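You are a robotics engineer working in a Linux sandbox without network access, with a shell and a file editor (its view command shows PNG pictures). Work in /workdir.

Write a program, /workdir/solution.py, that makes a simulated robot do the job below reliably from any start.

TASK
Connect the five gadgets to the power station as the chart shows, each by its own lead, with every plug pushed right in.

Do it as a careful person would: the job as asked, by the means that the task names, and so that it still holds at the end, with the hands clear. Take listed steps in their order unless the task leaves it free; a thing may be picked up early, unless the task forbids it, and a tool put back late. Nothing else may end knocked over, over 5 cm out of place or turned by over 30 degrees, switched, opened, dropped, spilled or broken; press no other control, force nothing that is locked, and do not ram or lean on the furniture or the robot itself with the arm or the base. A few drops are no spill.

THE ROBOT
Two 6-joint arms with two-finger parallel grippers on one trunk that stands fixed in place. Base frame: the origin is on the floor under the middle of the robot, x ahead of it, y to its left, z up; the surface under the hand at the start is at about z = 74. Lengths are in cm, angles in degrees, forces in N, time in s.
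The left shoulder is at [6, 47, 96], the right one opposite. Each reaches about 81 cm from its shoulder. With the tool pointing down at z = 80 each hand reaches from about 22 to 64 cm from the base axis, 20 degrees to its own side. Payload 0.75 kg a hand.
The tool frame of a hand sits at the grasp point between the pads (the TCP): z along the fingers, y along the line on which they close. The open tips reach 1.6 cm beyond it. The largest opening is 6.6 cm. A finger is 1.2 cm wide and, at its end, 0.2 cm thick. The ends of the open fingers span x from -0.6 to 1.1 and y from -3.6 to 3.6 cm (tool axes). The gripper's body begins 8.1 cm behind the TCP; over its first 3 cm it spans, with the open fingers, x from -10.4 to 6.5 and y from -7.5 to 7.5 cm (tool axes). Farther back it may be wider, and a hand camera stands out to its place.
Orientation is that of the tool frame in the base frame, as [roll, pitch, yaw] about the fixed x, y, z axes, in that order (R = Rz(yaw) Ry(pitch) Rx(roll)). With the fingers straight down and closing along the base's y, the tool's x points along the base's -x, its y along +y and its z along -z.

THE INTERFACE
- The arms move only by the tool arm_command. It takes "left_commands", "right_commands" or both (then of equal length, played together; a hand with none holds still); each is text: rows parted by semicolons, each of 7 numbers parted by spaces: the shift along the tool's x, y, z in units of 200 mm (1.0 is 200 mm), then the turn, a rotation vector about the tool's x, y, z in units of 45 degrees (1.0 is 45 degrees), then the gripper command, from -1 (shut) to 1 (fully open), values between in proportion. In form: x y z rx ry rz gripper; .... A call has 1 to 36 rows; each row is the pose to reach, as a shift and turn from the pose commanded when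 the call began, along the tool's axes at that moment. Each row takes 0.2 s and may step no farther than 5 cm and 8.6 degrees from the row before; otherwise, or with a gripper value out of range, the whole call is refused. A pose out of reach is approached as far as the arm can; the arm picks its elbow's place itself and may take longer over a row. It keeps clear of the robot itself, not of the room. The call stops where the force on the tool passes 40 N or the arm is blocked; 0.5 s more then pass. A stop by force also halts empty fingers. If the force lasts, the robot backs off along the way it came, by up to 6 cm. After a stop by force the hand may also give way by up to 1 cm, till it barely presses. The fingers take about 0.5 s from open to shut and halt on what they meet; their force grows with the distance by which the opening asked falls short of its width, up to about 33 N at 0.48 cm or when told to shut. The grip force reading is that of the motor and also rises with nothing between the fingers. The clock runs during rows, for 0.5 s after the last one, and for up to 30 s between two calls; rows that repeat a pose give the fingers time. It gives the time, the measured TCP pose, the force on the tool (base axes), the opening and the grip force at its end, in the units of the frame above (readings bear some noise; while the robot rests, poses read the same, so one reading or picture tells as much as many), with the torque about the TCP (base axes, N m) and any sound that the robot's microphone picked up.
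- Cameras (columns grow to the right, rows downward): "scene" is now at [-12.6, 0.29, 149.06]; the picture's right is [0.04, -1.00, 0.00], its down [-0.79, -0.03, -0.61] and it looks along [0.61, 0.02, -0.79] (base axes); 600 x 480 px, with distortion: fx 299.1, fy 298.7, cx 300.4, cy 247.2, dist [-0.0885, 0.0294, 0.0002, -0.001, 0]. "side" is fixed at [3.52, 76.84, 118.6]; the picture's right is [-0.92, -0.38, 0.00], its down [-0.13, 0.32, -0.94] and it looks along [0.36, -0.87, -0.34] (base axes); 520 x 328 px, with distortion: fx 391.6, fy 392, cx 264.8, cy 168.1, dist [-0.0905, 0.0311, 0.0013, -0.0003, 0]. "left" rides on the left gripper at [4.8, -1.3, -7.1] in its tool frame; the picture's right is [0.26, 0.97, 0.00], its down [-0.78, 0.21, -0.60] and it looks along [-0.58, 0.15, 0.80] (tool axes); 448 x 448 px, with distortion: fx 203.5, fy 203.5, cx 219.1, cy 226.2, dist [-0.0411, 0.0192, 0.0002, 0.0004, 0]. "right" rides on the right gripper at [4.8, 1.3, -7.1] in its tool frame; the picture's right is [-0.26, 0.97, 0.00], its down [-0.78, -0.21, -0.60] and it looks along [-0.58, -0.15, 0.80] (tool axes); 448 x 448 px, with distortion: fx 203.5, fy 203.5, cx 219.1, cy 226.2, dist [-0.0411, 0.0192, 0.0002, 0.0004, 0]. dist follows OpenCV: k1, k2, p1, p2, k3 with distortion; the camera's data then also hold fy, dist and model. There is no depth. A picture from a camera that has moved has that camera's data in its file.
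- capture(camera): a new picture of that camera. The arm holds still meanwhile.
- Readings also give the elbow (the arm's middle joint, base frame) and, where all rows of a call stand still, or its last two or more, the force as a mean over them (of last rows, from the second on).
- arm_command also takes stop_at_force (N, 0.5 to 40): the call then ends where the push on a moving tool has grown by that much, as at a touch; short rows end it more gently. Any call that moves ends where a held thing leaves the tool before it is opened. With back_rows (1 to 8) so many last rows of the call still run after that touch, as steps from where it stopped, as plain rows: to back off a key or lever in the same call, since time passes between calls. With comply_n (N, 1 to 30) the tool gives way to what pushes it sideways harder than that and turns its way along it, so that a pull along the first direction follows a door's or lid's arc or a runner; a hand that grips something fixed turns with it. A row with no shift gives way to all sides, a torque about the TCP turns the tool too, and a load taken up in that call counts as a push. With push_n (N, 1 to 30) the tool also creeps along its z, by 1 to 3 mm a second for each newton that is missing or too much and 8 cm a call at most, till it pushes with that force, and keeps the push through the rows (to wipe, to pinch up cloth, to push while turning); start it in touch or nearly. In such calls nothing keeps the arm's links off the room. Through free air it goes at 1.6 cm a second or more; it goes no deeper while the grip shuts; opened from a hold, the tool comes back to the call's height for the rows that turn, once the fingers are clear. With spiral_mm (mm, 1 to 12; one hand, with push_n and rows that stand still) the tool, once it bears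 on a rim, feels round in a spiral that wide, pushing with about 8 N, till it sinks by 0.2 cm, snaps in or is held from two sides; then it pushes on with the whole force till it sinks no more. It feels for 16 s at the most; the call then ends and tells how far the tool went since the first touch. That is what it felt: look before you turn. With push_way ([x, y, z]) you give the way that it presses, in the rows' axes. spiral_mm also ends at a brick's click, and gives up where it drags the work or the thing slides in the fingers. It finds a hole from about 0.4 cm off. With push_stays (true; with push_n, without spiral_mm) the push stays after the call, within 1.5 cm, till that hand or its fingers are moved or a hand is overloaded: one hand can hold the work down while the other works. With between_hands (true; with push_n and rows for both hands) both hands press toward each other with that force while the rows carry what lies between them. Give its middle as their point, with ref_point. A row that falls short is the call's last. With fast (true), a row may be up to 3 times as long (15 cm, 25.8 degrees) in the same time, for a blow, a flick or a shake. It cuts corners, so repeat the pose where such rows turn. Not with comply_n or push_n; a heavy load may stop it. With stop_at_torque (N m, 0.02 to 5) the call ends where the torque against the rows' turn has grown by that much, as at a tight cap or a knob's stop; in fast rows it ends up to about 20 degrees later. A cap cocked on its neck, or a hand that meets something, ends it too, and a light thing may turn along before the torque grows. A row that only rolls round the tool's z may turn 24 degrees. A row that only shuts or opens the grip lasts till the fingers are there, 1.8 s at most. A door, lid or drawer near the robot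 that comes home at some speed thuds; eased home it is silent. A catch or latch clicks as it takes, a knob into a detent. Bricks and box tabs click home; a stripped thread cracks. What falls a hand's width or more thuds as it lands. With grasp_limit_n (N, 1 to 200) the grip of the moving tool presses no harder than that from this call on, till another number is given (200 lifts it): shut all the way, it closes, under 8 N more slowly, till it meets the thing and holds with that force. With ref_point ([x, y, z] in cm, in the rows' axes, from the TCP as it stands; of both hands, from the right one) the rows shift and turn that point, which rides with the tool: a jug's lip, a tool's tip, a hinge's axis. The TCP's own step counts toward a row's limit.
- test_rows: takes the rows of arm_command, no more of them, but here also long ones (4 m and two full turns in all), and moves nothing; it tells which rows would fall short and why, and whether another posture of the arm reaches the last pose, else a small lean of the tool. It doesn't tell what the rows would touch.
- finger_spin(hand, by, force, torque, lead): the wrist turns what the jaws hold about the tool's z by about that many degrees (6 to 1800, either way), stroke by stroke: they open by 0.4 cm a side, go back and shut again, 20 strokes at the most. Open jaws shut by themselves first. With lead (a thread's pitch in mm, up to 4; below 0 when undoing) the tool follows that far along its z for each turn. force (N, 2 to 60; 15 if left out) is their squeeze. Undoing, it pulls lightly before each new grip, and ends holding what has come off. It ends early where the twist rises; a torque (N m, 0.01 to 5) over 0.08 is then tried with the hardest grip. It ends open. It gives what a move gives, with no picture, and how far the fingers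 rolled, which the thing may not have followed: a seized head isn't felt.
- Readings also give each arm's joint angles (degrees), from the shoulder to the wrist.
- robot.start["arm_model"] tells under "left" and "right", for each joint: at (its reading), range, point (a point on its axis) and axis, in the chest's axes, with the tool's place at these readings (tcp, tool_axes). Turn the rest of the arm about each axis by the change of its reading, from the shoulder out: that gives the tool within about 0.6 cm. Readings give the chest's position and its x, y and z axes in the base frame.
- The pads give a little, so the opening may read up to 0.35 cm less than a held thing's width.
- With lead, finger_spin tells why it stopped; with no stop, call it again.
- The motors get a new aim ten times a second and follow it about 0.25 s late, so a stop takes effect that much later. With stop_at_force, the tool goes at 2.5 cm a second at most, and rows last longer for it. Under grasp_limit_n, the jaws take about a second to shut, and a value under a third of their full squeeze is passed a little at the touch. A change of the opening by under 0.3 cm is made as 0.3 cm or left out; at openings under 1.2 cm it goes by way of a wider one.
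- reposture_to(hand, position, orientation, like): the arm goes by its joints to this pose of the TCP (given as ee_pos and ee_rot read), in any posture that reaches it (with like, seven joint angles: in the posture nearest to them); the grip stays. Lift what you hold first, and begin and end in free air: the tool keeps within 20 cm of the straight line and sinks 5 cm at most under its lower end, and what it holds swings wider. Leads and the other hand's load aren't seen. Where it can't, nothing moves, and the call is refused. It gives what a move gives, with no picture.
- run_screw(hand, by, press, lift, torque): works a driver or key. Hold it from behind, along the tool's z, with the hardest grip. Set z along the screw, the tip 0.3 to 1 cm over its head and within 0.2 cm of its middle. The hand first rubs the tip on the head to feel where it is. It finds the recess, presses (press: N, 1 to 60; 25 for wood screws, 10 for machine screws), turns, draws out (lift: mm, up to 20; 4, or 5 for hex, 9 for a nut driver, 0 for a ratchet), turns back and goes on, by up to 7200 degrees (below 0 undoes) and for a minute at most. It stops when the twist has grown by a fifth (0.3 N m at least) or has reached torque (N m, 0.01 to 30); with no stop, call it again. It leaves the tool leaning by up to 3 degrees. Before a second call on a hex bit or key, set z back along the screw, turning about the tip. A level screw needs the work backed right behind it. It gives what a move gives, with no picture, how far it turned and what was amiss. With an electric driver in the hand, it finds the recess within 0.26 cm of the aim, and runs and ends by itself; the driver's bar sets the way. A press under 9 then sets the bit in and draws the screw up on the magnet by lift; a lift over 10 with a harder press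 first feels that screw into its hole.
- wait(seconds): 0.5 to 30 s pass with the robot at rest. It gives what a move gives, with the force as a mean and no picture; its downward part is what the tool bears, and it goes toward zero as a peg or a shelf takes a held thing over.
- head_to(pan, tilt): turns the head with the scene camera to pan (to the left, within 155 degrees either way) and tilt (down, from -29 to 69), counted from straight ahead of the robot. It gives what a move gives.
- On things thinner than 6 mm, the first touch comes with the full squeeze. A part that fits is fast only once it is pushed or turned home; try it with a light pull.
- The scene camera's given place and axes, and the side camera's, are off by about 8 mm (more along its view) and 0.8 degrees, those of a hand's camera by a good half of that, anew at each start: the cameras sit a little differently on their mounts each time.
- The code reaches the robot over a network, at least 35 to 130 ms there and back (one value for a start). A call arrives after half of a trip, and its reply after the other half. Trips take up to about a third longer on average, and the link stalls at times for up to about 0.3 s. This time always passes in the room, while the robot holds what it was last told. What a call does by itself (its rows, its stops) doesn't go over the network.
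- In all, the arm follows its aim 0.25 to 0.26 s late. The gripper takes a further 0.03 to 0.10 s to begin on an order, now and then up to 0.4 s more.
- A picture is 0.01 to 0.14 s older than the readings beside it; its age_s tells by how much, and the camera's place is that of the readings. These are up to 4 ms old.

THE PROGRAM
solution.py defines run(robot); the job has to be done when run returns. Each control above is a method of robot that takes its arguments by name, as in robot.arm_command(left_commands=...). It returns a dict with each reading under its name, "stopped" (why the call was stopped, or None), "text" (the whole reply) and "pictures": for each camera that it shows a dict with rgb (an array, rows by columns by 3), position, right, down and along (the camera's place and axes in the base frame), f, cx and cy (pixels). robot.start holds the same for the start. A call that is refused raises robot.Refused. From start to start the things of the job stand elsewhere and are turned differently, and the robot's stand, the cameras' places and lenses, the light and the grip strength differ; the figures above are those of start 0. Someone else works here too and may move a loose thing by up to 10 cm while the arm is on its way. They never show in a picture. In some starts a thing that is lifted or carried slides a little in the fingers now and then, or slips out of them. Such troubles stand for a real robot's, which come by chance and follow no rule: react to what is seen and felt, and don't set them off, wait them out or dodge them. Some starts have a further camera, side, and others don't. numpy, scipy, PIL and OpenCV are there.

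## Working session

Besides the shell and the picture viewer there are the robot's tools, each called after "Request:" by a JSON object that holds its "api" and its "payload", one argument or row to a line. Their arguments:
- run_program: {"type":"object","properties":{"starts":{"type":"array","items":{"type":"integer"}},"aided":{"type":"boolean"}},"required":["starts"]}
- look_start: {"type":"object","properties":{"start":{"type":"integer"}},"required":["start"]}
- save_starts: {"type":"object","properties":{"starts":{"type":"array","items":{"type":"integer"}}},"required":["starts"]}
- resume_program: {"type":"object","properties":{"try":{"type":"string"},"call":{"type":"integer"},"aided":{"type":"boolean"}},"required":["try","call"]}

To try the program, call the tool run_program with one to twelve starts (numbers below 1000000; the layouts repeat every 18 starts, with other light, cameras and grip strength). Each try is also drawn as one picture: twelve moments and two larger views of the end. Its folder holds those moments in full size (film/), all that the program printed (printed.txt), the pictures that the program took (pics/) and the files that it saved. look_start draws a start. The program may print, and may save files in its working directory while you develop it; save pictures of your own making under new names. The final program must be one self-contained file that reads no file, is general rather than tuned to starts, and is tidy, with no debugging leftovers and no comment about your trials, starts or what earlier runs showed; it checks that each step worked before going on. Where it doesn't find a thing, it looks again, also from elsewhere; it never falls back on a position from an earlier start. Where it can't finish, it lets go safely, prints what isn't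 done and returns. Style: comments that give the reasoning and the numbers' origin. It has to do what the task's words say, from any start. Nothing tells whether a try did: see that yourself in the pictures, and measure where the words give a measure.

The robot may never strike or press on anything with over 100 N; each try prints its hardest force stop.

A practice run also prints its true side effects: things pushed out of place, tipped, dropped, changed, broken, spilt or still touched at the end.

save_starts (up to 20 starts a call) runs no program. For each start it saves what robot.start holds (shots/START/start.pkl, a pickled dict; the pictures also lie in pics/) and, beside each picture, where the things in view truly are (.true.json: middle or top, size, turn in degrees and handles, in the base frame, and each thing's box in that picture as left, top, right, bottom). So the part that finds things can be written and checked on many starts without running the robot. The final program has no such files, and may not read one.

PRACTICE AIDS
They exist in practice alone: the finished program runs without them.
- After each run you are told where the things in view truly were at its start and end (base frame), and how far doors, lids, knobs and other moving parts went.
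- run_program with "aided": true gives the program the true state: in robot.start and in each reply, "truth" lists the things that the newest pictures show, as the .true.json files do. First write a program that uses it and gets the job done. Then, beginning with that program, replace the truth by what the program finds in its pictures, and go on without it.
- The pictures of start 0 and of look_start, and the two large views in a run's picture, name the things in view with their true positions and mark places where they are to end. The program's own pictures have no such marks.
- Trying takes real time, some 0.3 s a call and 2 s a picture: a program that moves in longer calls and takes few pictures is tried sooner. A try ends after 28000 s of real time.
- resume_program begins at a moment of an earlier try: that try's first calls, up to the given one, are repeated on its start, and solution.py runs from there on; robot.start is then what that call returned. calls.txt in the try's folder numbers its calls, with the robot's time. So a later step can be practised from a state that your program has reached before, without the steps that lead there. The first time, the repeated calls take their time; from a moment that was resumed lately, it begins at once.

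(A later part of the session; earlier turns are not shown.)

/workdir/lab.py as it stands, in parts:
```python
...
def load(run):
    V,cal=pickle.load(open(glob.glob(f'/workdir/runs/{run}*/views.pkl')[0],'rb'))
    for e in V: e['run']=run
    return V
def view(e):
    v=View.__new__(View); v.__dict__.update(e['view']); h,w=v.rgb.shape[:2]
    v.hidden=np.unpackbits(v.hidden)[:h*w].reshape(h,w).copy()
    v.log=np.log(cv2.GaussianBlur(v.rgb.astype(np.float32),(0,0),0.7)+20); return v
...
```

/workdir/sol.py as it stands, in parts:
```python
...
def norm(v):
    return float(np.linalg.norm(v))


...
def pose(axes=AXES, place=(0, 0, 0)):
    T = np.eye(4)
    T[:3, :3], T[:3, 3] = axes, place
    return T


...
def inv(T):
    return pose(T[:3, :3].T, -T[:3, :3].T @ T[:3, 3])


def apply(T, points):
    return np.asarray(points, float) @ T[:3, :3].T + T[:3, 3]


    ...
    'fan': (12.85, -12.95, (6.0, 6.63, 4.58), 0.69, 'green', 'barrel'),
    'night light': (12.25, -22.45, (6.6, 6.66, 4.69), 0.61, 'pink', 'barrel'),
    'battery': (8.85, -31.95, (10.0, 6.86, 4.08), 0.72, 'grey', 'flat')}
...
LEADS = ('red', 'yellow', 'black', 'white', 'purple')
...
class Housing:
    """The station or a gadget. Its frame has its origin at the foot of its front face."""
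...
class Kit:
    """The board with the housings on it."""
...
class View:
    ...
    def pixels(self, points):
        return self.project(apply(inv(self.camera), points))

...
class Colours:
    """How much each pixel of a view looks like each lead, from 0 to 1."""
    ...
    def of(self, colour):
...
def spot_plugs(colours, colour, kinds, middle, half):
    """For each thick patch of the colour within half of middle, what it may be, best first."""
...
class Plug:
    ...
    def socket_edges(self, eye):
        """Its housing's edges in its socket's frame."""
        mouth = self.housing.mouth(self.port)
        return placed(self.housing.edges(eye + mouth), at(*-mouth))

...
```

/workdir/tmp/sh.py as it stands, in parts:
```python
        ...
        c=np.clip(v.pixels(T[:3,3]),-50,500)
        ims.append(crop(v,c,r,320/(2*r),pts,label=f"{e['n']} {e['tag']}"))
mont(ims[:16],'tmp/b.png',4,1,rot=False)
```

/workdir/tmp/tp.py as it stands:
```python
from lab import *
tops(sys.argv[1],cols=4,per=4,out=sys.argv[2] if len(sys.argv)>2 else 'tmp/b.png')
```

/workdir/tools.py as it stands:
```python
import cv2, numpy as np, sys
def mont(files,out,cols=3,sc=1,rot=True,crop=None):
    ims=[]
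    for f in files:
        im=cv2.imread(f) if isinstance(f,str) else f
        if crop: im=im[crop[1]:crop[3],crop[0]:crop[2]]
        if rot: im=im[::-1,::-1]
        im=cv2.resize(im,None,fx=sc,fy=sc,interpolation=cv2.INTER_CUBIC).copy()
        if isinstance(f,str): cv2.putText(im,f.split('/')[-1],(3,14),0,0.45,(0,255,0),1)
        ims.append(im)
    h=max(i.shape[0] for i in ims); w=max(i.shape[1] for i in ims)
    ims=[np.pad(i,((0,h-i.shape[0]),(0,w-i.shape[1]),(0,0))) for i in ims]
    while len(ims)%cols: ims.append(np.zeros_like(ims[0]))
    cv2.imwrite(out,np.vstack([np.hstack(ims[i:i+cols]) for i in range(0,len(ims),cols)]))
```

View /workdir/tmp/b.png

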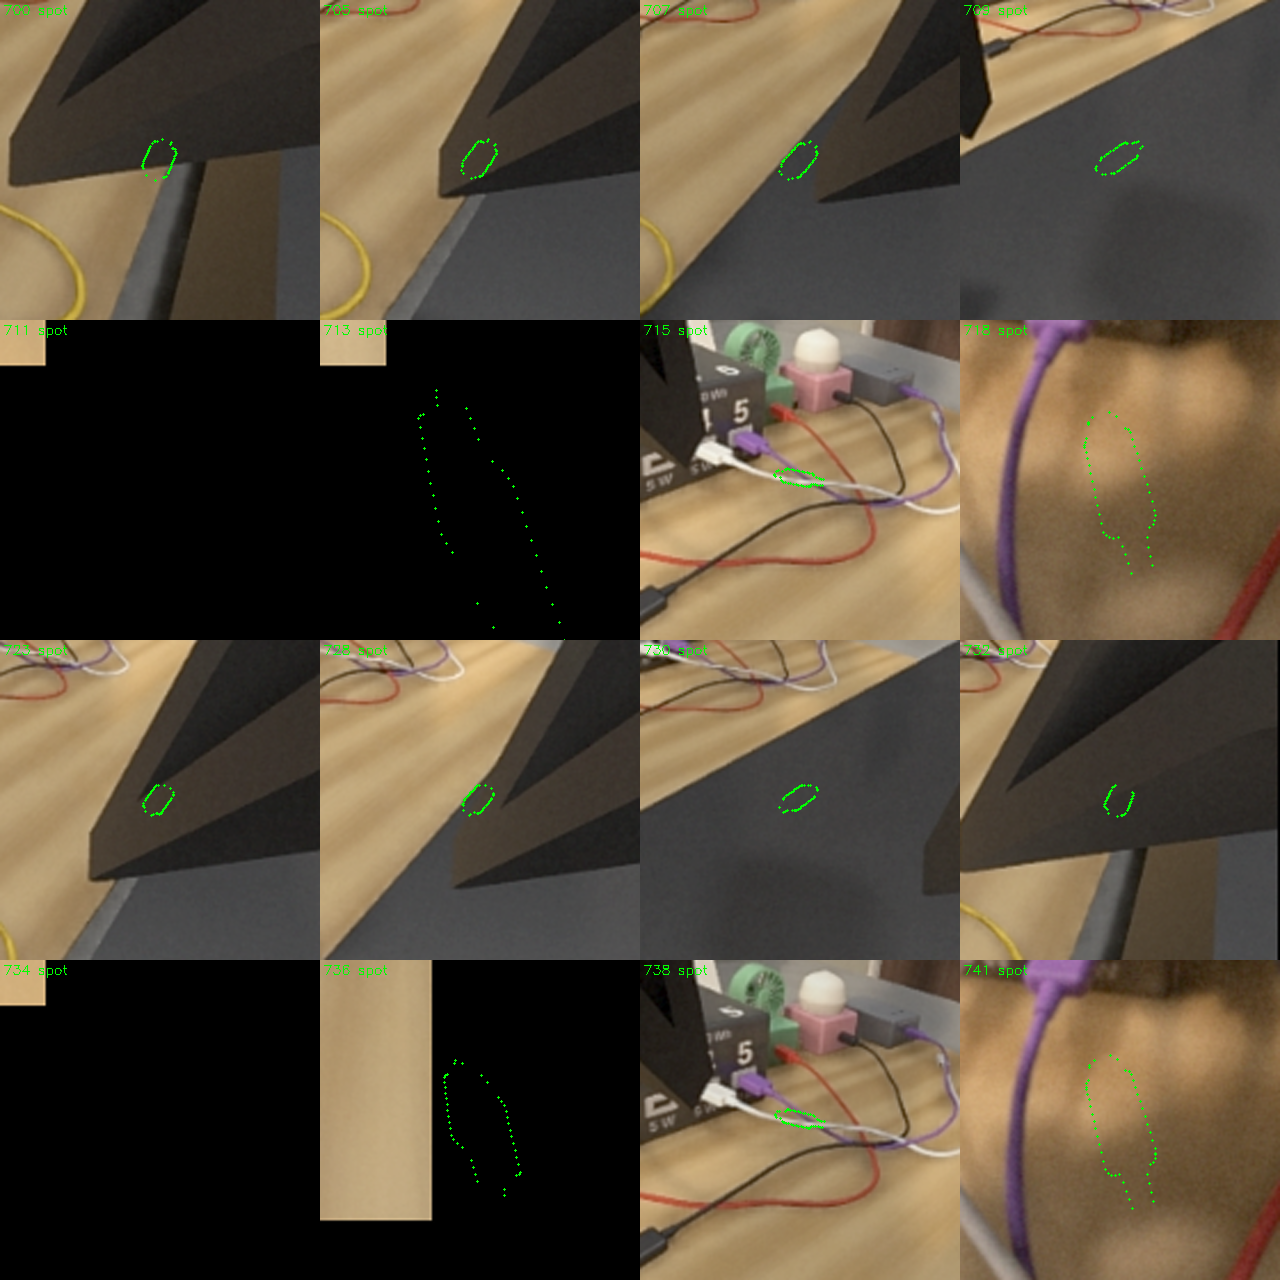

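```bash
cd /workdir; sed -i 's|runs/{run}\*/views.pkl|runs/{run}/views.pkl|' lab.py; ./py tmp/tp.py 022_start1; ./py tmp/tp.py 022_start12 tmp/c.png; for r in 1 12; do grep -E "direct|carry|grip|floor|result|aim" runs/022_start$r/log.txt | cut -c1-130; done
```

```text
[50] carry purple small plug left 17 [-14.  -7.   0.   0.] room 2.83 cost 1.82
[64] grip -0.09 0.05 0.03 1.29 1.18
[78] direct purple wide plug left 37 3.94
[92] grip 0.24 -0.04 0.01 1.66 1.59
[110] floor 0.16 0.19 0.02
[123] aim purple wide plug -0.12 0.0 [ 7.67 -4.58  3.12] err [-0.11  0.09  0.03] 0.1
[133] result purple wide plug missed err [-0.06  0.07  0.03] -1.2
[143] aim purple wide plug -0.12 0.0 [ 7.67 -4.58  3.12] err [-0.05  0.09  0.11] -1.2
[147] result purple wide plug stuck err [-0.14  0.1   0.01] 0.0
[160] direct purple wide plug left 37 4.01
[174] grip 0.26 -0.03 -0.03 1.66 1.59
[192] floor 0.14 0.19 0.02
[205] aim purple wide plug 0.0 3.0 [ 7.73 -4.62  3.22] err [-0.18  0.14  0.08] -6.0
[225] result purple wide plug home err [0.44 0.06 0.03] -5.1
[232] direct red small plug right 22 1.17
[246] grip 0.08 0.02 0.03 1.15 1.07
[264] floor 0.02 -0.03 0.08
[277] aim red small plug -0.12 0.0 [ 12.95 -12.88   2.1 ] err [ 0.29  0.16 -0.01] 0.0
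[287] result red small plug home err [ 0.27  0.15 -0.06] -1.0
[294] carry red wide plug right 15 [-7. -4.  0.  0.] room 3.65 cost 1.23
[308] grip -0.12 0.04 -0.01 1.66 1.59
[322] direct red wide plug left 15 1.02
[336] grip -0.1 0.16 0.11 1.66 1.59
[354] floor 0.43 0.38 0.02
[367] aim red wide plug -0.12 3.0 [ 7.74 10.53  3.28] err [-0.01  0.05 -0.13] 6.7
[379] result red wide plug home err [ 0.07 -0.01 -0.13] 2.0
[386] direct black wide plug left 15 0.32
[400] grip -0.04 0.01 -0.01 1.66 1.59
[418] floor -0.11 -0.08 0.04
[431] aim black wide plug 0.0 0.0 [8.   3.04 3.11] err [ 0.16  0.05 -0.2 ] 0.0
[447] result black wide plug home err [ 0.22  0.05 -0.1 ] 6.0
[454] carry black small plug left 15 [ -7.  -9.   0. -30.] room 3.56 cost 2.12
[468] grip -0.05 0.01 0.02 1.18 1.07
[482] direct black small plug right 15 0.0
[496] grip -0.07 -0.02 -0.02 1.15 1.07
[514] floor 0.04 -0.08 0.1
[525] aim black small plug 0.0 0.0 [ 12.36 -22.37   2.24] err [ 0.4   0.21 -0.01] -1.0
[534] result black small plug home err [ 0.4   0.23 -0.07] -1.0
[541] direct yellow wide plug left 15 0.0
[555] grip 0.03 0.06 0.11 1.7 1.59
[573] floor -0.13 -0.13 0.03
[586] aim yellow wide plug -0.12 3.0 [8.2  6.84 2.99] err [ 0.31  0.08 -0.16] -7.3
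[599] result yellow wide plug home err [ 0.4   0.08 -0.08] -3.1
[606] direct yellow small plug left 15 0.0
[620] grip 0.02 0.01 0.0 1.26 1.18
[638] floor 0.03 -0.05 0.04
[649] aim yellow small plug 0.0 0.0 [13.48 30.54  2.24] err [ 0.22  0.14 -0.05] -1.0
[658] result yellow small plug home err [ 0.21  0.19 -0.02] 2.2
[665] carry white wide plug right 15 [ -6.  -10.5   0.  -30. ] room 4.26 cost 3.48
[679] grip 0.07 -0.0 -0.0 1.66 1.59
[693] carry white wide plug right 15 [-8.  -7.5  0.   0. ] room 1.78 cost 4.79
[707] grip -0.05 -0.01 0.04 1.66 1.59
[721] carry white wide plug right 15 [ -6. -13.   0. -30.] room 3.05 cost 4.23
[735] grip -0.09 -0.02 -0.04 1.66 1.59
[749] carry white wide plug right 15 [ -7.   -8.5   0.  -15. ] room 2.41 cost 3.87
[763] grip -0.04 0.02 0.01 1.66 1.59
[777] direct white wide plug left 27 1.9
[792] grip 0.08 -0.06 -0.06 1.66 1.59
[810] floor 0.15 0.26 0.02
[823] aim white wide plug 0.0 0.0 [ 7.96 -0.71  3.22] err [ 0.11  0.23 -0.15] 6.2
[835] result white wide plug home err [ 0.15  0.21 -0.14] 3.9
[842] carry white small plug right 15 [-15.  -13.5   0.  -45. ] room 2.81 cost 3.17
[856] grip 0.1 0.06 0.04 1.26 1.18
[870] direct white small plug left 15 0.11
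[885] grip -0.15 -0.03 -0.0 1.26 1.18
[903] floor -0.01 -0.12 0.02
[916] aim white small plug 0.0 3.0 [14.33 20.04  2.24] err [ 0.06  0.19 -0.07] -7.2
[925] result white small plug home err [ 0.14  0.21 -0.05] -2.8
[932] direct purple small plug right 15 0.0
[946] grip -0.04 0.2 0.18 1.26 1.18
[964] floor 0.11 -0.05 0.1
[977] aim purple small plug -0.12 3.0 [  9.04 -31.81   2.19] err [0.51 0.27 0.04] -7.2
[985] result purple small plug home err [0.52 0.33 0.03] -7.2
[50] carry purple small plug right 15 [-15.  -7.   0.   0.] room 3.36 cost 1.31
[64] grip -0.1 0.05 0.12 1.28 1.2
[78] direct purple wide plug right 15 0.0
[92] grip -0.2 0.2 0.07 1.68 1.6
[110] floor -0.16 -0.15 0.02
[123] aim purple wide plug 0.0 3.0 [ 7.99 -4.56  3.13] err [ 0.07  0.08 -0.17] -7.5
[132] result purple wide plug home err [ 0.24  0.02 -0.24] -3.9
[139] direct red small plug right 15 0.0
[153] grip -0.0 0.11 0.15 1.12 1.08
[171] floor -0.19 -0.2 0.08
[184] aim red small plug 0.0 0.0 [ 13.16 -12.85   2.02] err [ 0.37  0.17 -0.22] -0.1
[193] result red small plug home err [ 0.38  0.15 -0.22] -0.0
[200] carry red wide plug right 15 [ -7.   0.   0. -30.] room 2.86 cost 3.82
[214] grip -0.11 0.08 0.13 1.68 1.6
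[228] carry red wide plug right 15 [1. 7. 0. 0.] room 2.53 cost 3.93
[242] grip -0.06 0.06 0.03 1.68 1.6
[256] direct red wide plug left 27 1.83
[271] grip 0.01 0.18 -0.03 1.68 1.6
[289] floor 0.61 0.67 0.02
[302] aim red wide plug 0.0 0.0 [ 7.13 10.49  3.53] err [ 0.04  0.14 -0.07] 9.2
[321] result red wide plug home err [ 0.09  0.11 -0.13] 5.1
[333] carry black wide plug left 15 [-13.  13.   0.   0.] room 2.53 cost 2.3
[347] grip -0.17 0.01 0.02 1.68 1.6
[366] direct black wide plug right 17 0.5
[381] grip -0.17 0.02 -0.01 1.68 1.6
[399] floor -0.25 -0.16 0.04
[412] aim black wide plug -0.12 0.0 [8.22 3.11 2.87] err [ 0.31  0.3  -0.29] -0.2
[427] result black wide plug home err [ 0.25  0.27 -0.29] -0.0
[441] direct black small plug right 17 0.36
[456] grip -0.27 -0.01 -0.02 1.16 1.08
[473] direct black small plug right 19 0.9
[488] grip -0.25 0.5 -0.01 1.2 1.08
[506] floor -0.02 0.01 0.08
[518] aim black small plug 0.0 0.0 [ 12.15 -22.13   2.18] err [-0.12  0.38 -0.07] -0.0
[528] result black small plug home err [-0.06  0.43 -0.06] 0.1
[535] carry yellow wide plug left 15 [-13.  14.   0.   0.] room 6.07 cost 2.83
[549] grip -0.13 0.07 0.19 1.68 1.6
[563] direct yellow wide plug left 37 4.12
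[577] grip 0.47 -0.04 -0.05 1.68 1.6
[595] floor 0.08 0.08 0.02
[608] aim yellow wide plug 0.0 0.0 [7.76 6.96 3.25] err [-0.09  0.33 -0.03] -0.0
[620] result yellow wide plug home err [-0.11  0.35 -0.03] -0.6
[627] direct yellow small plug left 15 0.0
[641] grip -0.04 0.06 0.1 1.28 1.2
[659] floor -0.3 -0.21 0.04
[672] aim yellow small plug -0.12 0.0 [13.58 30.75  1.83] err [ 0.34  0.2  -0.3 ] 0.2
[681] result yellow small plug home err [ 0.31  0.26 -0.37] -1.0
[688] direct white wide plug right 15 0.0
[702] grip 0.07 0.08 0.08 1.68 1.6
[720] floor -0.22 -0.14 0.04
[733] aim white wide plug -0.12 3.0 [ 8.29 -0.98  2.88] err [ 0.36 -0.04 -0.2 ] -6.1
[745] result white wide plug home err [ 0.31  0.05 -0.29] -7.2
[752] carry white small plug right 15 [-15.   12.5   0.    0. ] room 6.08 cost 1.69
[766] grip 0.1 0.06 0.04 1.28 1.2
[780] direct white small plug left 18 0.58
[794] grip 0.01 0.0 -0.01 1.44 1.32
[812] floor -0.25 -0.18 0.02
[825] aim white small plug -0.12 0.0 [14.5  20.18  1.91] err [ 0.39  0.3  -0.39] -0.2
[834] result white small plug home err [ 0.35  0.32 -0.43] 1.7
[841] direct purple small plug right 15 0.0
[855] grip 0.15 0.09 0.08 1.28 1.2
[873] floor 0.06 -0.02 0.1
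[884] aim purple small plug -0.12 0.0 [  8.82 -31.51   2.14] err [ 0.18  0.53 -0.03] -0.8
[893] result purple small plug home err [ 0.2   0.51 -0.09] -0.9
```

View /workdir/tmp/b.png

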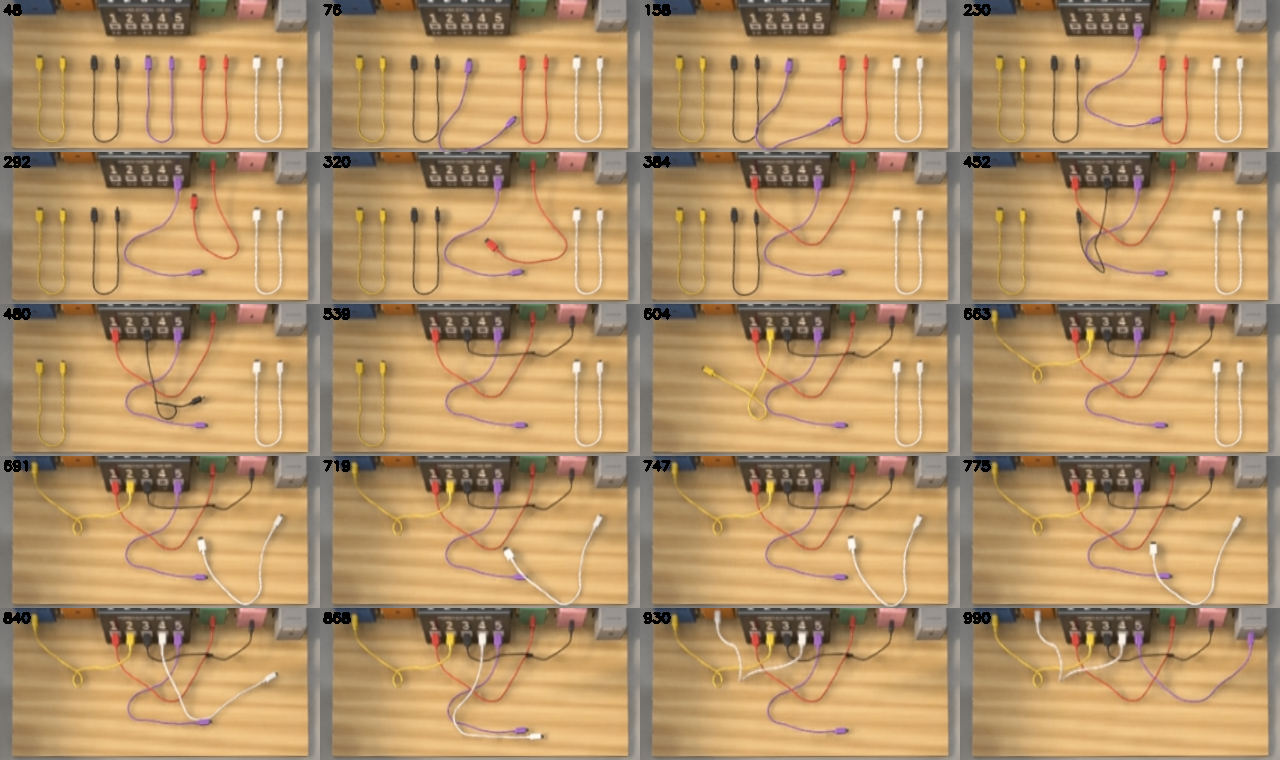

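View /workdir/tmp/c.png

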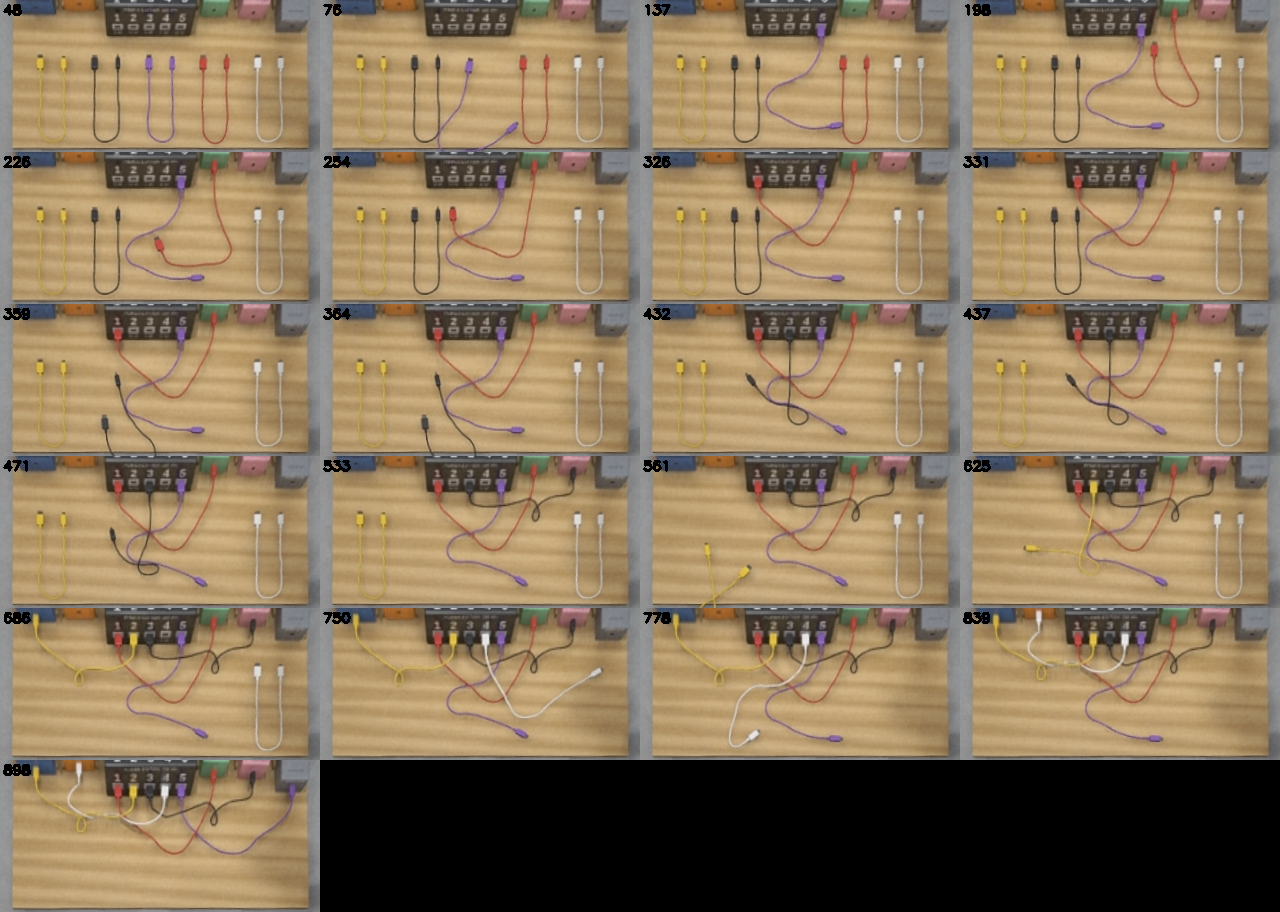

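```bash
cd /workdir; cat > tmp/pushes.py <<'E'
import re,sys,glob
for pat in sys.argv[1:]:
  for f in sorted(glob.glob(f'/workdir/runs/{pat}/log.txt')):
    print(f.split('/')[-2]); cur=[]; side=''
    for l in open(f):
        w=l.replace('[',' ').replace(']',' ').split()
        if len(w)<2: continue
        if w[1]=='direct': side=w[5][0]+w[6]
        if w[1]=='aim': cur=[]; aim=f'{w[2][:2]}{w[3][0]} {side:4s} dz{w[5]:5s} p{w[6][0]}'
        if w[1]=='push': cur.append((int(w[2]),*map(float,w[3:9])))
        if w[1]=='result':
            g=[c for c in cur if c[0]<=8]; h=[c for c in cur if c[0]>8]
            print(f'{w[0]:>4s}',aim,w[5][:4],'|',' '.join(f'{c[0]}:{c[1]:.2f}' for c in g[1:][-3:]),f'({g[-1][2]:+.2f},{g[-1][3]:+.2f}) |',' '.join(f'{c[0]}:{c[1]:.2f}' for c in h),f'({cur[-1][2]:+.2f},{cur[-1][3]:+.2f})')
E
python3 tmp/pushes.py '022*'; awk -F'[][]' '$2>=123 && $2<=148' runs/022_start1/log.txt | cut -c1-150
```

```text
022_start0
 134 puw r15  dz-0.12 p3 home | 4:0.09 6:0.22 8:0.35 (+0.03,+0.06) | 15:0.47 18:0.52 21:0.90 (+0.01,+0.11)
 195 res r15  dz-0.12 p0 home | 4:0.25 6:0.41 8:0.55 (+0.02,+0.08) | 15:0.69 18:1.06 (-0.01,+0.15)
 295 rew l12  dz0.0   p0 stuc | 4:0.55 6:0.73 8:0.75 (+0.01,+0.13) | 15:0.75 18:0.76 21:0.76 24:0.77 27:0.76 30:0.78 33:0.78 36:0.80 (-0.14,-0.10)
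 400 rew l15  dz0.0   p0 home | 4:0.33 6:0.53 8:0.64 (-0.03,-0.02) | 15:0.69 18:0.74 21:0.81 24:0.83 27:0.86 30:1.05 33:1.11 36:1.73 (+0.08,-0.03)
 488 pus r15  dz0.0   p3 home | 4:0.17 6:0.26 8:0.33 (-0.00,-0.03) | 15:0.48 18:0.81 (+0.02,+0.12)
 615 bls r15  dz-0.12 p3 home | 4:0.26 6:0.44 8:0.62 (-0.02,+0.11) | 15:0.73 18:1.09 (+0.00,+0.14)
 693 whw r15  dz0.0   p0 home | 4:0.08 6:0.30 8:0.37 (+0.13,+0.07) | 15:0.55 18:0.56 21:0.90 (+0.12,+0.02)
 892 yes l15  dz0.0   p0 home | 4:0.21 6:0.44 8:0.52 (-0.06,+0.33) | 15:0.52 18:0.54 21:0.58 24:1.15 (-0.07,+0.07)
022_start1
 133 puw l37  dz-0.12 p0 miss | 4:0.13 6:0.18 8:0.19 (+0.03,-0.11) | 15:0.21 18:0.22 (-0.05,-0.15)
 147 puw l37  dz-0.12 p0 stuc | 2:0.08 (+0.25,+0.39) |  (+0.25,+0.39)
 225 puw l37  dz0.0   p3 home | 4:0.18 6:0.30 8:0.33 (+0.08,-0.08) | 15:0.43 18:0.51 21:0.54 24:0.58 27:0.65 30:0.74 33:0.82 36:1.64 (+0.24,+0.12)
 287 res r22  dz-0.12 p0 home | 4:0.52 6:0.64 8:0.83 (-0.05,+0.04) | 15:0.86 18:1.28 (-0.05,+0.22)
 379 rew l15  dz-0.12 p3 home | 4:0.45 6:0.66 8:0.73 (-0.01,+0.23) | 15:0.81 18:0.94 21:1.36 (+0.07,+0.06)
 447 blw l15  dz0.0   p0 home | 4:0.24 6:0.35 8:0.50 (-0.05,-0.02) | 15:0.56 18:0.62 21:0.66 24:0.66 27:1.15 (+0.03,+0.21)
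 534 bls r15  dz0.0   p0 home | 4:0.45 6:0.56 8:0.68 (-0.05,-0.11) | 15:0.84 18:1.05 (-0.09,-0.04)
 599 yew l15  dz-0.12 p3 home | 4:0.23 6:0.34 8:0.53 (-0.08,+0.05) | 15:0.56 18:0.64 21:0.67 24:0.69 27:1.10 (+0.03,+0.30)
 658 yes l15  dz0.0   p0 home | 4:0.35 6:0.38 8:0.39 (+0.02,+0.08) | 15:0.64 18:1.05 (+0.03,+0.00)
 835 whw l27  dz0.0   p0 home | 4:0.35 6:0.45 8:0.49 (+0.10,+0.04) | 15:0.67 18:0.75 21:1.12 (+0.14,-0.01)
 925 whs l15  dz0.0   p3 home | 4:0.36 6:0.42 8:0.49 (+0.01,+0.02) | 15:0.60 18:1.00 (+0.11,+0.14)
 985 pus r15  dz-0.12 p3 home | 4:0.34 6:0.43 8:0.57 (+0.07,+0.02) | 15:0.90 (+0.03,+0.06)
022_start12
 132 puw r15  dz0.0   p3 home | 4:0.23 6:0.32 8:0.37 (-0.05,-0.01) | 15:0.57 18:1.08 (-0.07,-0.04)
 193 res r15  dz0.0   p0 home | 4:0.34 6:0.46 8:0.60 (-0.07,-0.03) | 15:0.77 18:1.16 (-0.04,+0.09)
 321 rew l27  dz0.0   p0 home | 4:0.72 6:1.04 8:1.12 (+0.20,+0.04) | 15:1.14 18:1.16 21:1.38 24:1.44 27:1.67 30:1.71 33:2.10 (+0.10,-0.26)
 427 blw r17  dz-0.12 p0 home | 4:0.22 6:0.27 8:0.44 (+0.04,+0.05) | 15:0.49 18:0.49 21:0.54 24:0.53 27:0.97 (+0.03,+0.05)
 528 bls r19  dz0.0   p0 home | 4:0.22 6:0.36 8:0.46 (-0.01,+0.01) | 15:0.62 18:0.77 21:1.14 (+0.02,+0.11)
 620 yew l37  dz0.0   p0 home | 4:0.29 6:0.36 8:0.39 (+0.12,-0.15) | 15:0.60 18:0.58 21:0.58 24:1.03 (+0.16,-0.10)
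 681 yes l15  dz-0.12 p0 home | 4:0.24 6:0.31 8:0.34 (-0.02,+0.01) | 15:0.51 18:0.89 (+0.03,-0.01)
 745 whw r15  dz-0.12 p3 home | 4:0.07 6:0.15 8:0.24 (-0.00,-0.01) | 15:0.40 18:0.51 21:0.53 24:0.88 (+0.00,+0.04)
 834 whs l18  dz-0.12 p0 home | 4:0.35 6:0.41 8:0.43 (-0.01,-0.16) | 15:0.62 18:0.89 (+0.13,-0.13)
 893 pus r15  dz-0.12 p0 home | 4:0.19 6:0.32 8:0.39 (-0.01,-0.01) | 15:0.57 18:0.92 (+0.02,+0.09)
[123] aim purple wide plug -0.12 0.0 [ 7.67 -4.58  3.12] err [-0.11  0.09  0.03] 0.1
[124] push 0 [-0.11 -0.02 -0.12] [-0.07  0.01 -0.22]
[125] push 2 [ 0.08  0.13 -0.09] [-0.06  0.11 -0.22]
[126] push 4 [ 0.13  0.1  -0.11] [-0.11 -0.17  0.03]
[127] push 6 [ 0.18  0.06 -0.1 ] [ 0.18 -0.17 -0.32]
[128] push 8 [ 0.19  0.03 -0.11] [ 0.27 -0.37 -0.34]
[129] STOP stopped in row 3 (left hand): the force on the tool passed its limit at 40 N (the readings
[130] push 15 [ 0.21 -0.02 -0.12] [ 0.64 -0.37 -0.65]
[131] push 18 [ 0.22 -0.05 -0.15] [ 0.34 -0.07 -0.11]
[133] result purple wide plug missed err [-0.06  0.07  0.03] -1.2
[143] aim purple wide plug -0.12 0.0 [ 7.67 -4.58  3.12] err [-0.05  0.09  0.11] -1.2
[144] push 0 [-0.24 -0.01  0.36] [ 0.1  -0.07  0.09]
[145] push 2 [0.08 0.25 0.39] [ 0.03  0.04 -0.07]
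[147] result purple wide plug stuck err [-0.14  0.1   0.01] 0.0
```

```bash
cd /workdir; awk -F'[][]' '($2>=456 && $2<=466)||($2>=778 && $2<=800)' runs/022_start12/log.txt | grep -v housing | cut -c1-170; cat > tmp/t.py <<'E'
from lab import *
ims=[]
for e in load('022_start12'):
    if (456<=e['n']<=466 or 778<=e['n']<=800) and e['tag'] not in('survey',):
        v=view(e); im=v.rgb[:,:,::-1].copy()
        if e['tag']=='socket':
            H=Housing('night light' if e['n']<500 else 'clock'); p=Plug('black',H); T=e['socket']
            for q in v.pixels(apply(T,p.socket_edges(apply(inv(T),v.camera[:3,3]))[:,:3])): cv2.circle(im,tuple(np.round(q).astype(int)),1,(0,255,0),-1)
        im=im[::-1,::-1].copy(); cv2.putText(im,f"{e['n']} {e['tag']}",(3,14),0,0.5,(0,255,0),1); ims.append(im)
mont(ims[:9],'tmp/b.png',3,1,rot=False)
E
./py tmp/t.py
```

```text
[456] grip -0.27 -0.01 -0.02 1.16 1.08
[459] held 18 29 [ 0.05  0.05 -0.   -0.    0.02  0.41] err [ 0.28  0.25 -0.29] 3.5
[461] socket 2 8 [-0.    0.09 -0.05  0.01  0.02  0.18] [0.23 0.13 0.2 ]
[778] overview 276 354
[778] survey whf -15,12 -51 | puf -16,-9 -90 B [44.4 -7.4] 1
[780] board 132 172 [-0.01 -0.3   0.12  0.01 -0.22  0.06]
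[780] patch [('flat', False, 0.92), ('flat', True, 0.72)] [-14.84  11.62   0.42] -51.77
[780] spot err [ 0.46 -0.15 -0.18] -1 90 [74.9, 76.2]
[780] direct white small plug left 18 0.58
[782] board 56 106 [-0.09 -0.08 -0.02 -0.2   0.19 -0.01]
[782] patch [('flat', False, 0.89), ('flat', True, 0.55)] [-15.    11.38   0.42] -51.62
[782] spot err [ 0.3  -0.39 -0.18] -1 90 [74.9, 76.2]
[782] cords white small plug 0 3.4
[785] low 31 49 [-0.06  0.07  0.04 -1.08 -1.48 -1.57] err [ 0.3  -0.39 -0.18] -1 90 [74.9, 76.2]
[794] grip 0.01 0.0 -0.01 1.44 1.32
[797] held 17 33 [ 0.08 -0.04  0.   -0.    0.01 -0.82] err [ 0.27 -0.34 -0.19] 0.6
[799] socket 28 28 [ 0.   -0.02  0.02  0.06 -0.06 -0.03] [0.1  0.04 0.05]
[799] held 14 32 [ 0.    0.01  0.   -0.   -0.01  0.27] err [ 0.47  0.15 -0.36] 1.9
```

View /workdir/tmp/b.png

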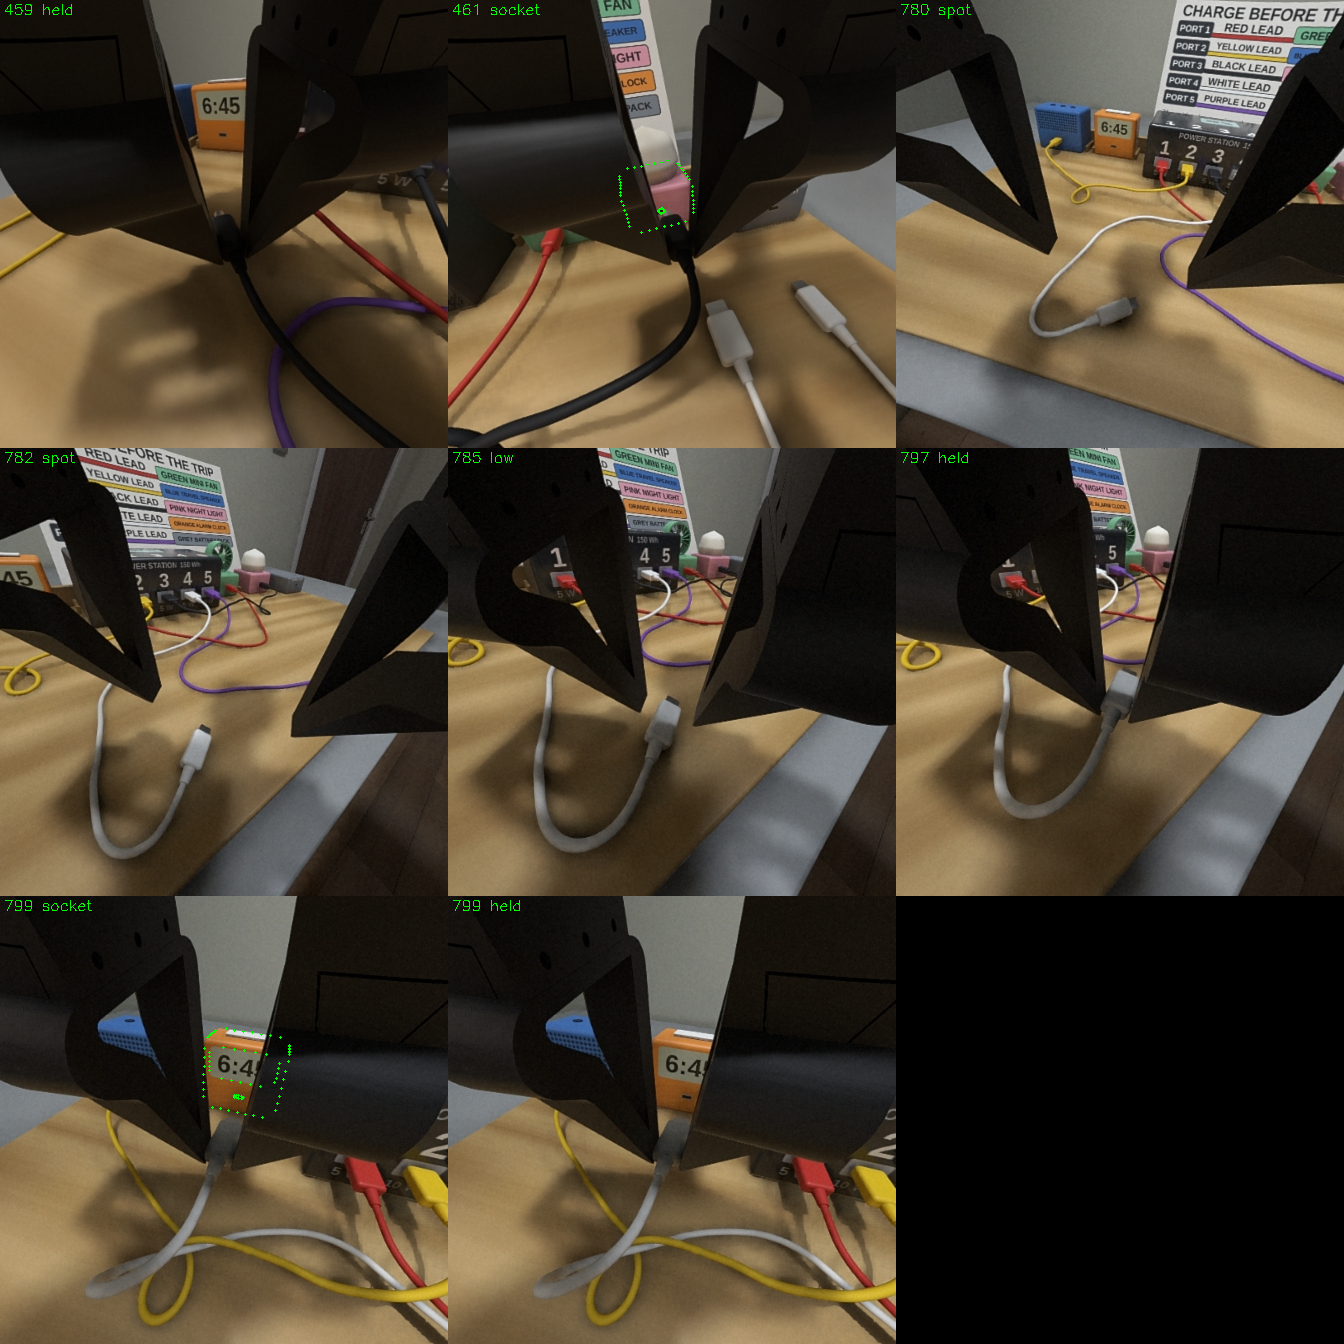

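```bash
cd /workdir; cat > tmp/evs.py <<'E'
# survey evaluation: patches found from the head against the truth
from lab import *
from multiprocessing import Pool
KINDS={'red':('wide','barrel'),'black':('wide','barrel'),'yellow':('wide','flat'),'white':('wide','flat'),'purple':('wide','flat')}
def one(e):
    v=view(e); kit=Kit(); col=Colours(v,kit); out=[]
    for c in LEADS:
        loose=[k for k in KINDS[c] if not any(s[0]==c and s[1]==k for s in e['seated'])]
        if not loose: continue
        P=spot_plugs(col,c,loose,(-5,0),45); T={}
        for k in loose:
            t=e['truth'].get(f"{c} {'wide' if k=='wide' else 'small'} plug")
            if t: T[k]=apply(inv(e['tboard']),t['centre'])[:2]
        for k,t in T.items():
            m=[p[0].score for p in P if norm(p[0].pose[:2,3]-t)<1.8]
            out.append(('T',e['run'],e['n'],c,k,max(m+[0]),t.round(0)))
        if len(T)==len(loose):
            for p in P:
                if all(norm(p[0].pose[:2,3]-t)>=1.8 for t in T.values()): out.append(('F',e['run'],e['n'],c,'',p[0].score,p[0].pose[:2,3].round(0)))
    return out
if __name__=='__main__':
    E=[e for r in sys.argv[2:] for e in load(r) if e['tag']=='survey'][::int(sys.argv[1])]
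    R=sum(Pool(2).map(one,E),[])
    for c in LEADS:
        print(c,'true',np.percentile([r[5] for r in R if r[0]=='T' and r[3]==c],[0,10,50,90]),'false',np.sort([r[5] for r in R if r[0]=='F' and r[3]==c])[::-1][:8])
    for r in [r for r in R if (r[0]=='T' and r[5]<0.45) or (r[0]=='F' and r[5]>0.45)][:30]: print(*r[:5],round(r[5],2),r[6])
E
time ./py tmp/evs.py 2 022_start0 022_start1 022_start12; cat > tmp/t.py <<'E'
from lab import *
e=[e for e in load('022_start0') if e['n']==493][0]; v=view(e); c=Colours(v,Kit())
a=v.rgb[230:350,170:470,::-1]; b=(255*c.of('white')[230:350,170:470]).astype(np.uint8); k=(255*c.of('black')[230:350,170:470]).astype(np.uint8)
cv2.imwrite('tmp/b.png',cv2.resize(np.vstack([a,np.dstack([b,b,np.maximum(b,k)])]),None,fx=4,fy=4,interpolation=cv2.INTER_CUBIC))
E
./py tmp/t.py
```

```text
red true [0.73 0.74 0.77 0.8 ] false []
yellow true [0.61 0.64 0.68 0.71] false []
black true [0.   0.   0.69 0.82] false [0.6  0.57 0.55 0.53 0.52 0.52 0.51 0.5 ]
white true [0.   0.   0.86 0.88] false [0.72 0.53 0.52 0.5  0.49 0.49 0.48 0.48]
purple true [0.68 0.76 0.79 0.82] false []
T 022_start0 433 white wide 0 [  1. -24.]
T 022_start0 433 white flat 0 [  1. -30.]
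F 022_start0 433 white  0.49 [-19.  17.]
F 022_start0 433 white  0.46 [-19.  13.]
T 022_start0 515 white wide 0 [  1. -24.]
T 022_start0 515 white flat 0 [  1. -30.]
F 022_start0 515 white  0.53 [-19.  24.]
F 022_start0 515 white  0.49 [-19.  17.]
F 022_start0 515 white  0.46 [-19.  14.]
T 022_start0 559 white wide 0 [  1. -24.]
T 022_start0 559 white flat 0 [  1. -30.]
F 022_start0 559 white  0.52 [-19.  24.]
F 022_start0 559 white  0.48 [-19.  17.]
F 022_start0 559 white  0.46 [-19.  14.]
T 022_start0 625 white wide 0 [  1. -24.]
T 022_start0 625 white flat 0 [  1. -30.]
F 022_start0 625 white  0.47 [-19.  16.]
T 022_start0 703 white flat 0 [  3. -31.]
F 022_start0 703 white  0.45 [-19.   7.]
F 022_start0 703 white  0.45 [-19.  13.]
T 022_start0 726 white flat 0 [  3. -31.]
T 022_start0 749 white flat 0 [  3. -31.]
F 022_start0 749 white  0.45 [-19.   7.]
T 022_start0 770 white flat 0 [  3. -31.]
F 022_start0 770 white  0.45 [-19.   7.]
F 022_start0 770 white  0.45 [-19.  13.]
T 022_start0 802 white flat 0 [  3. -31.]
F 022_start0 802 white  0.45 [-19.   7.]
T 022_start0 833 white flat 0 [  3. -31.]
F 022_start1 840 white  0.72 [ 1. -2.]
real	0m48.442s
user	1m30.111s
sys	0m2.074s
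```

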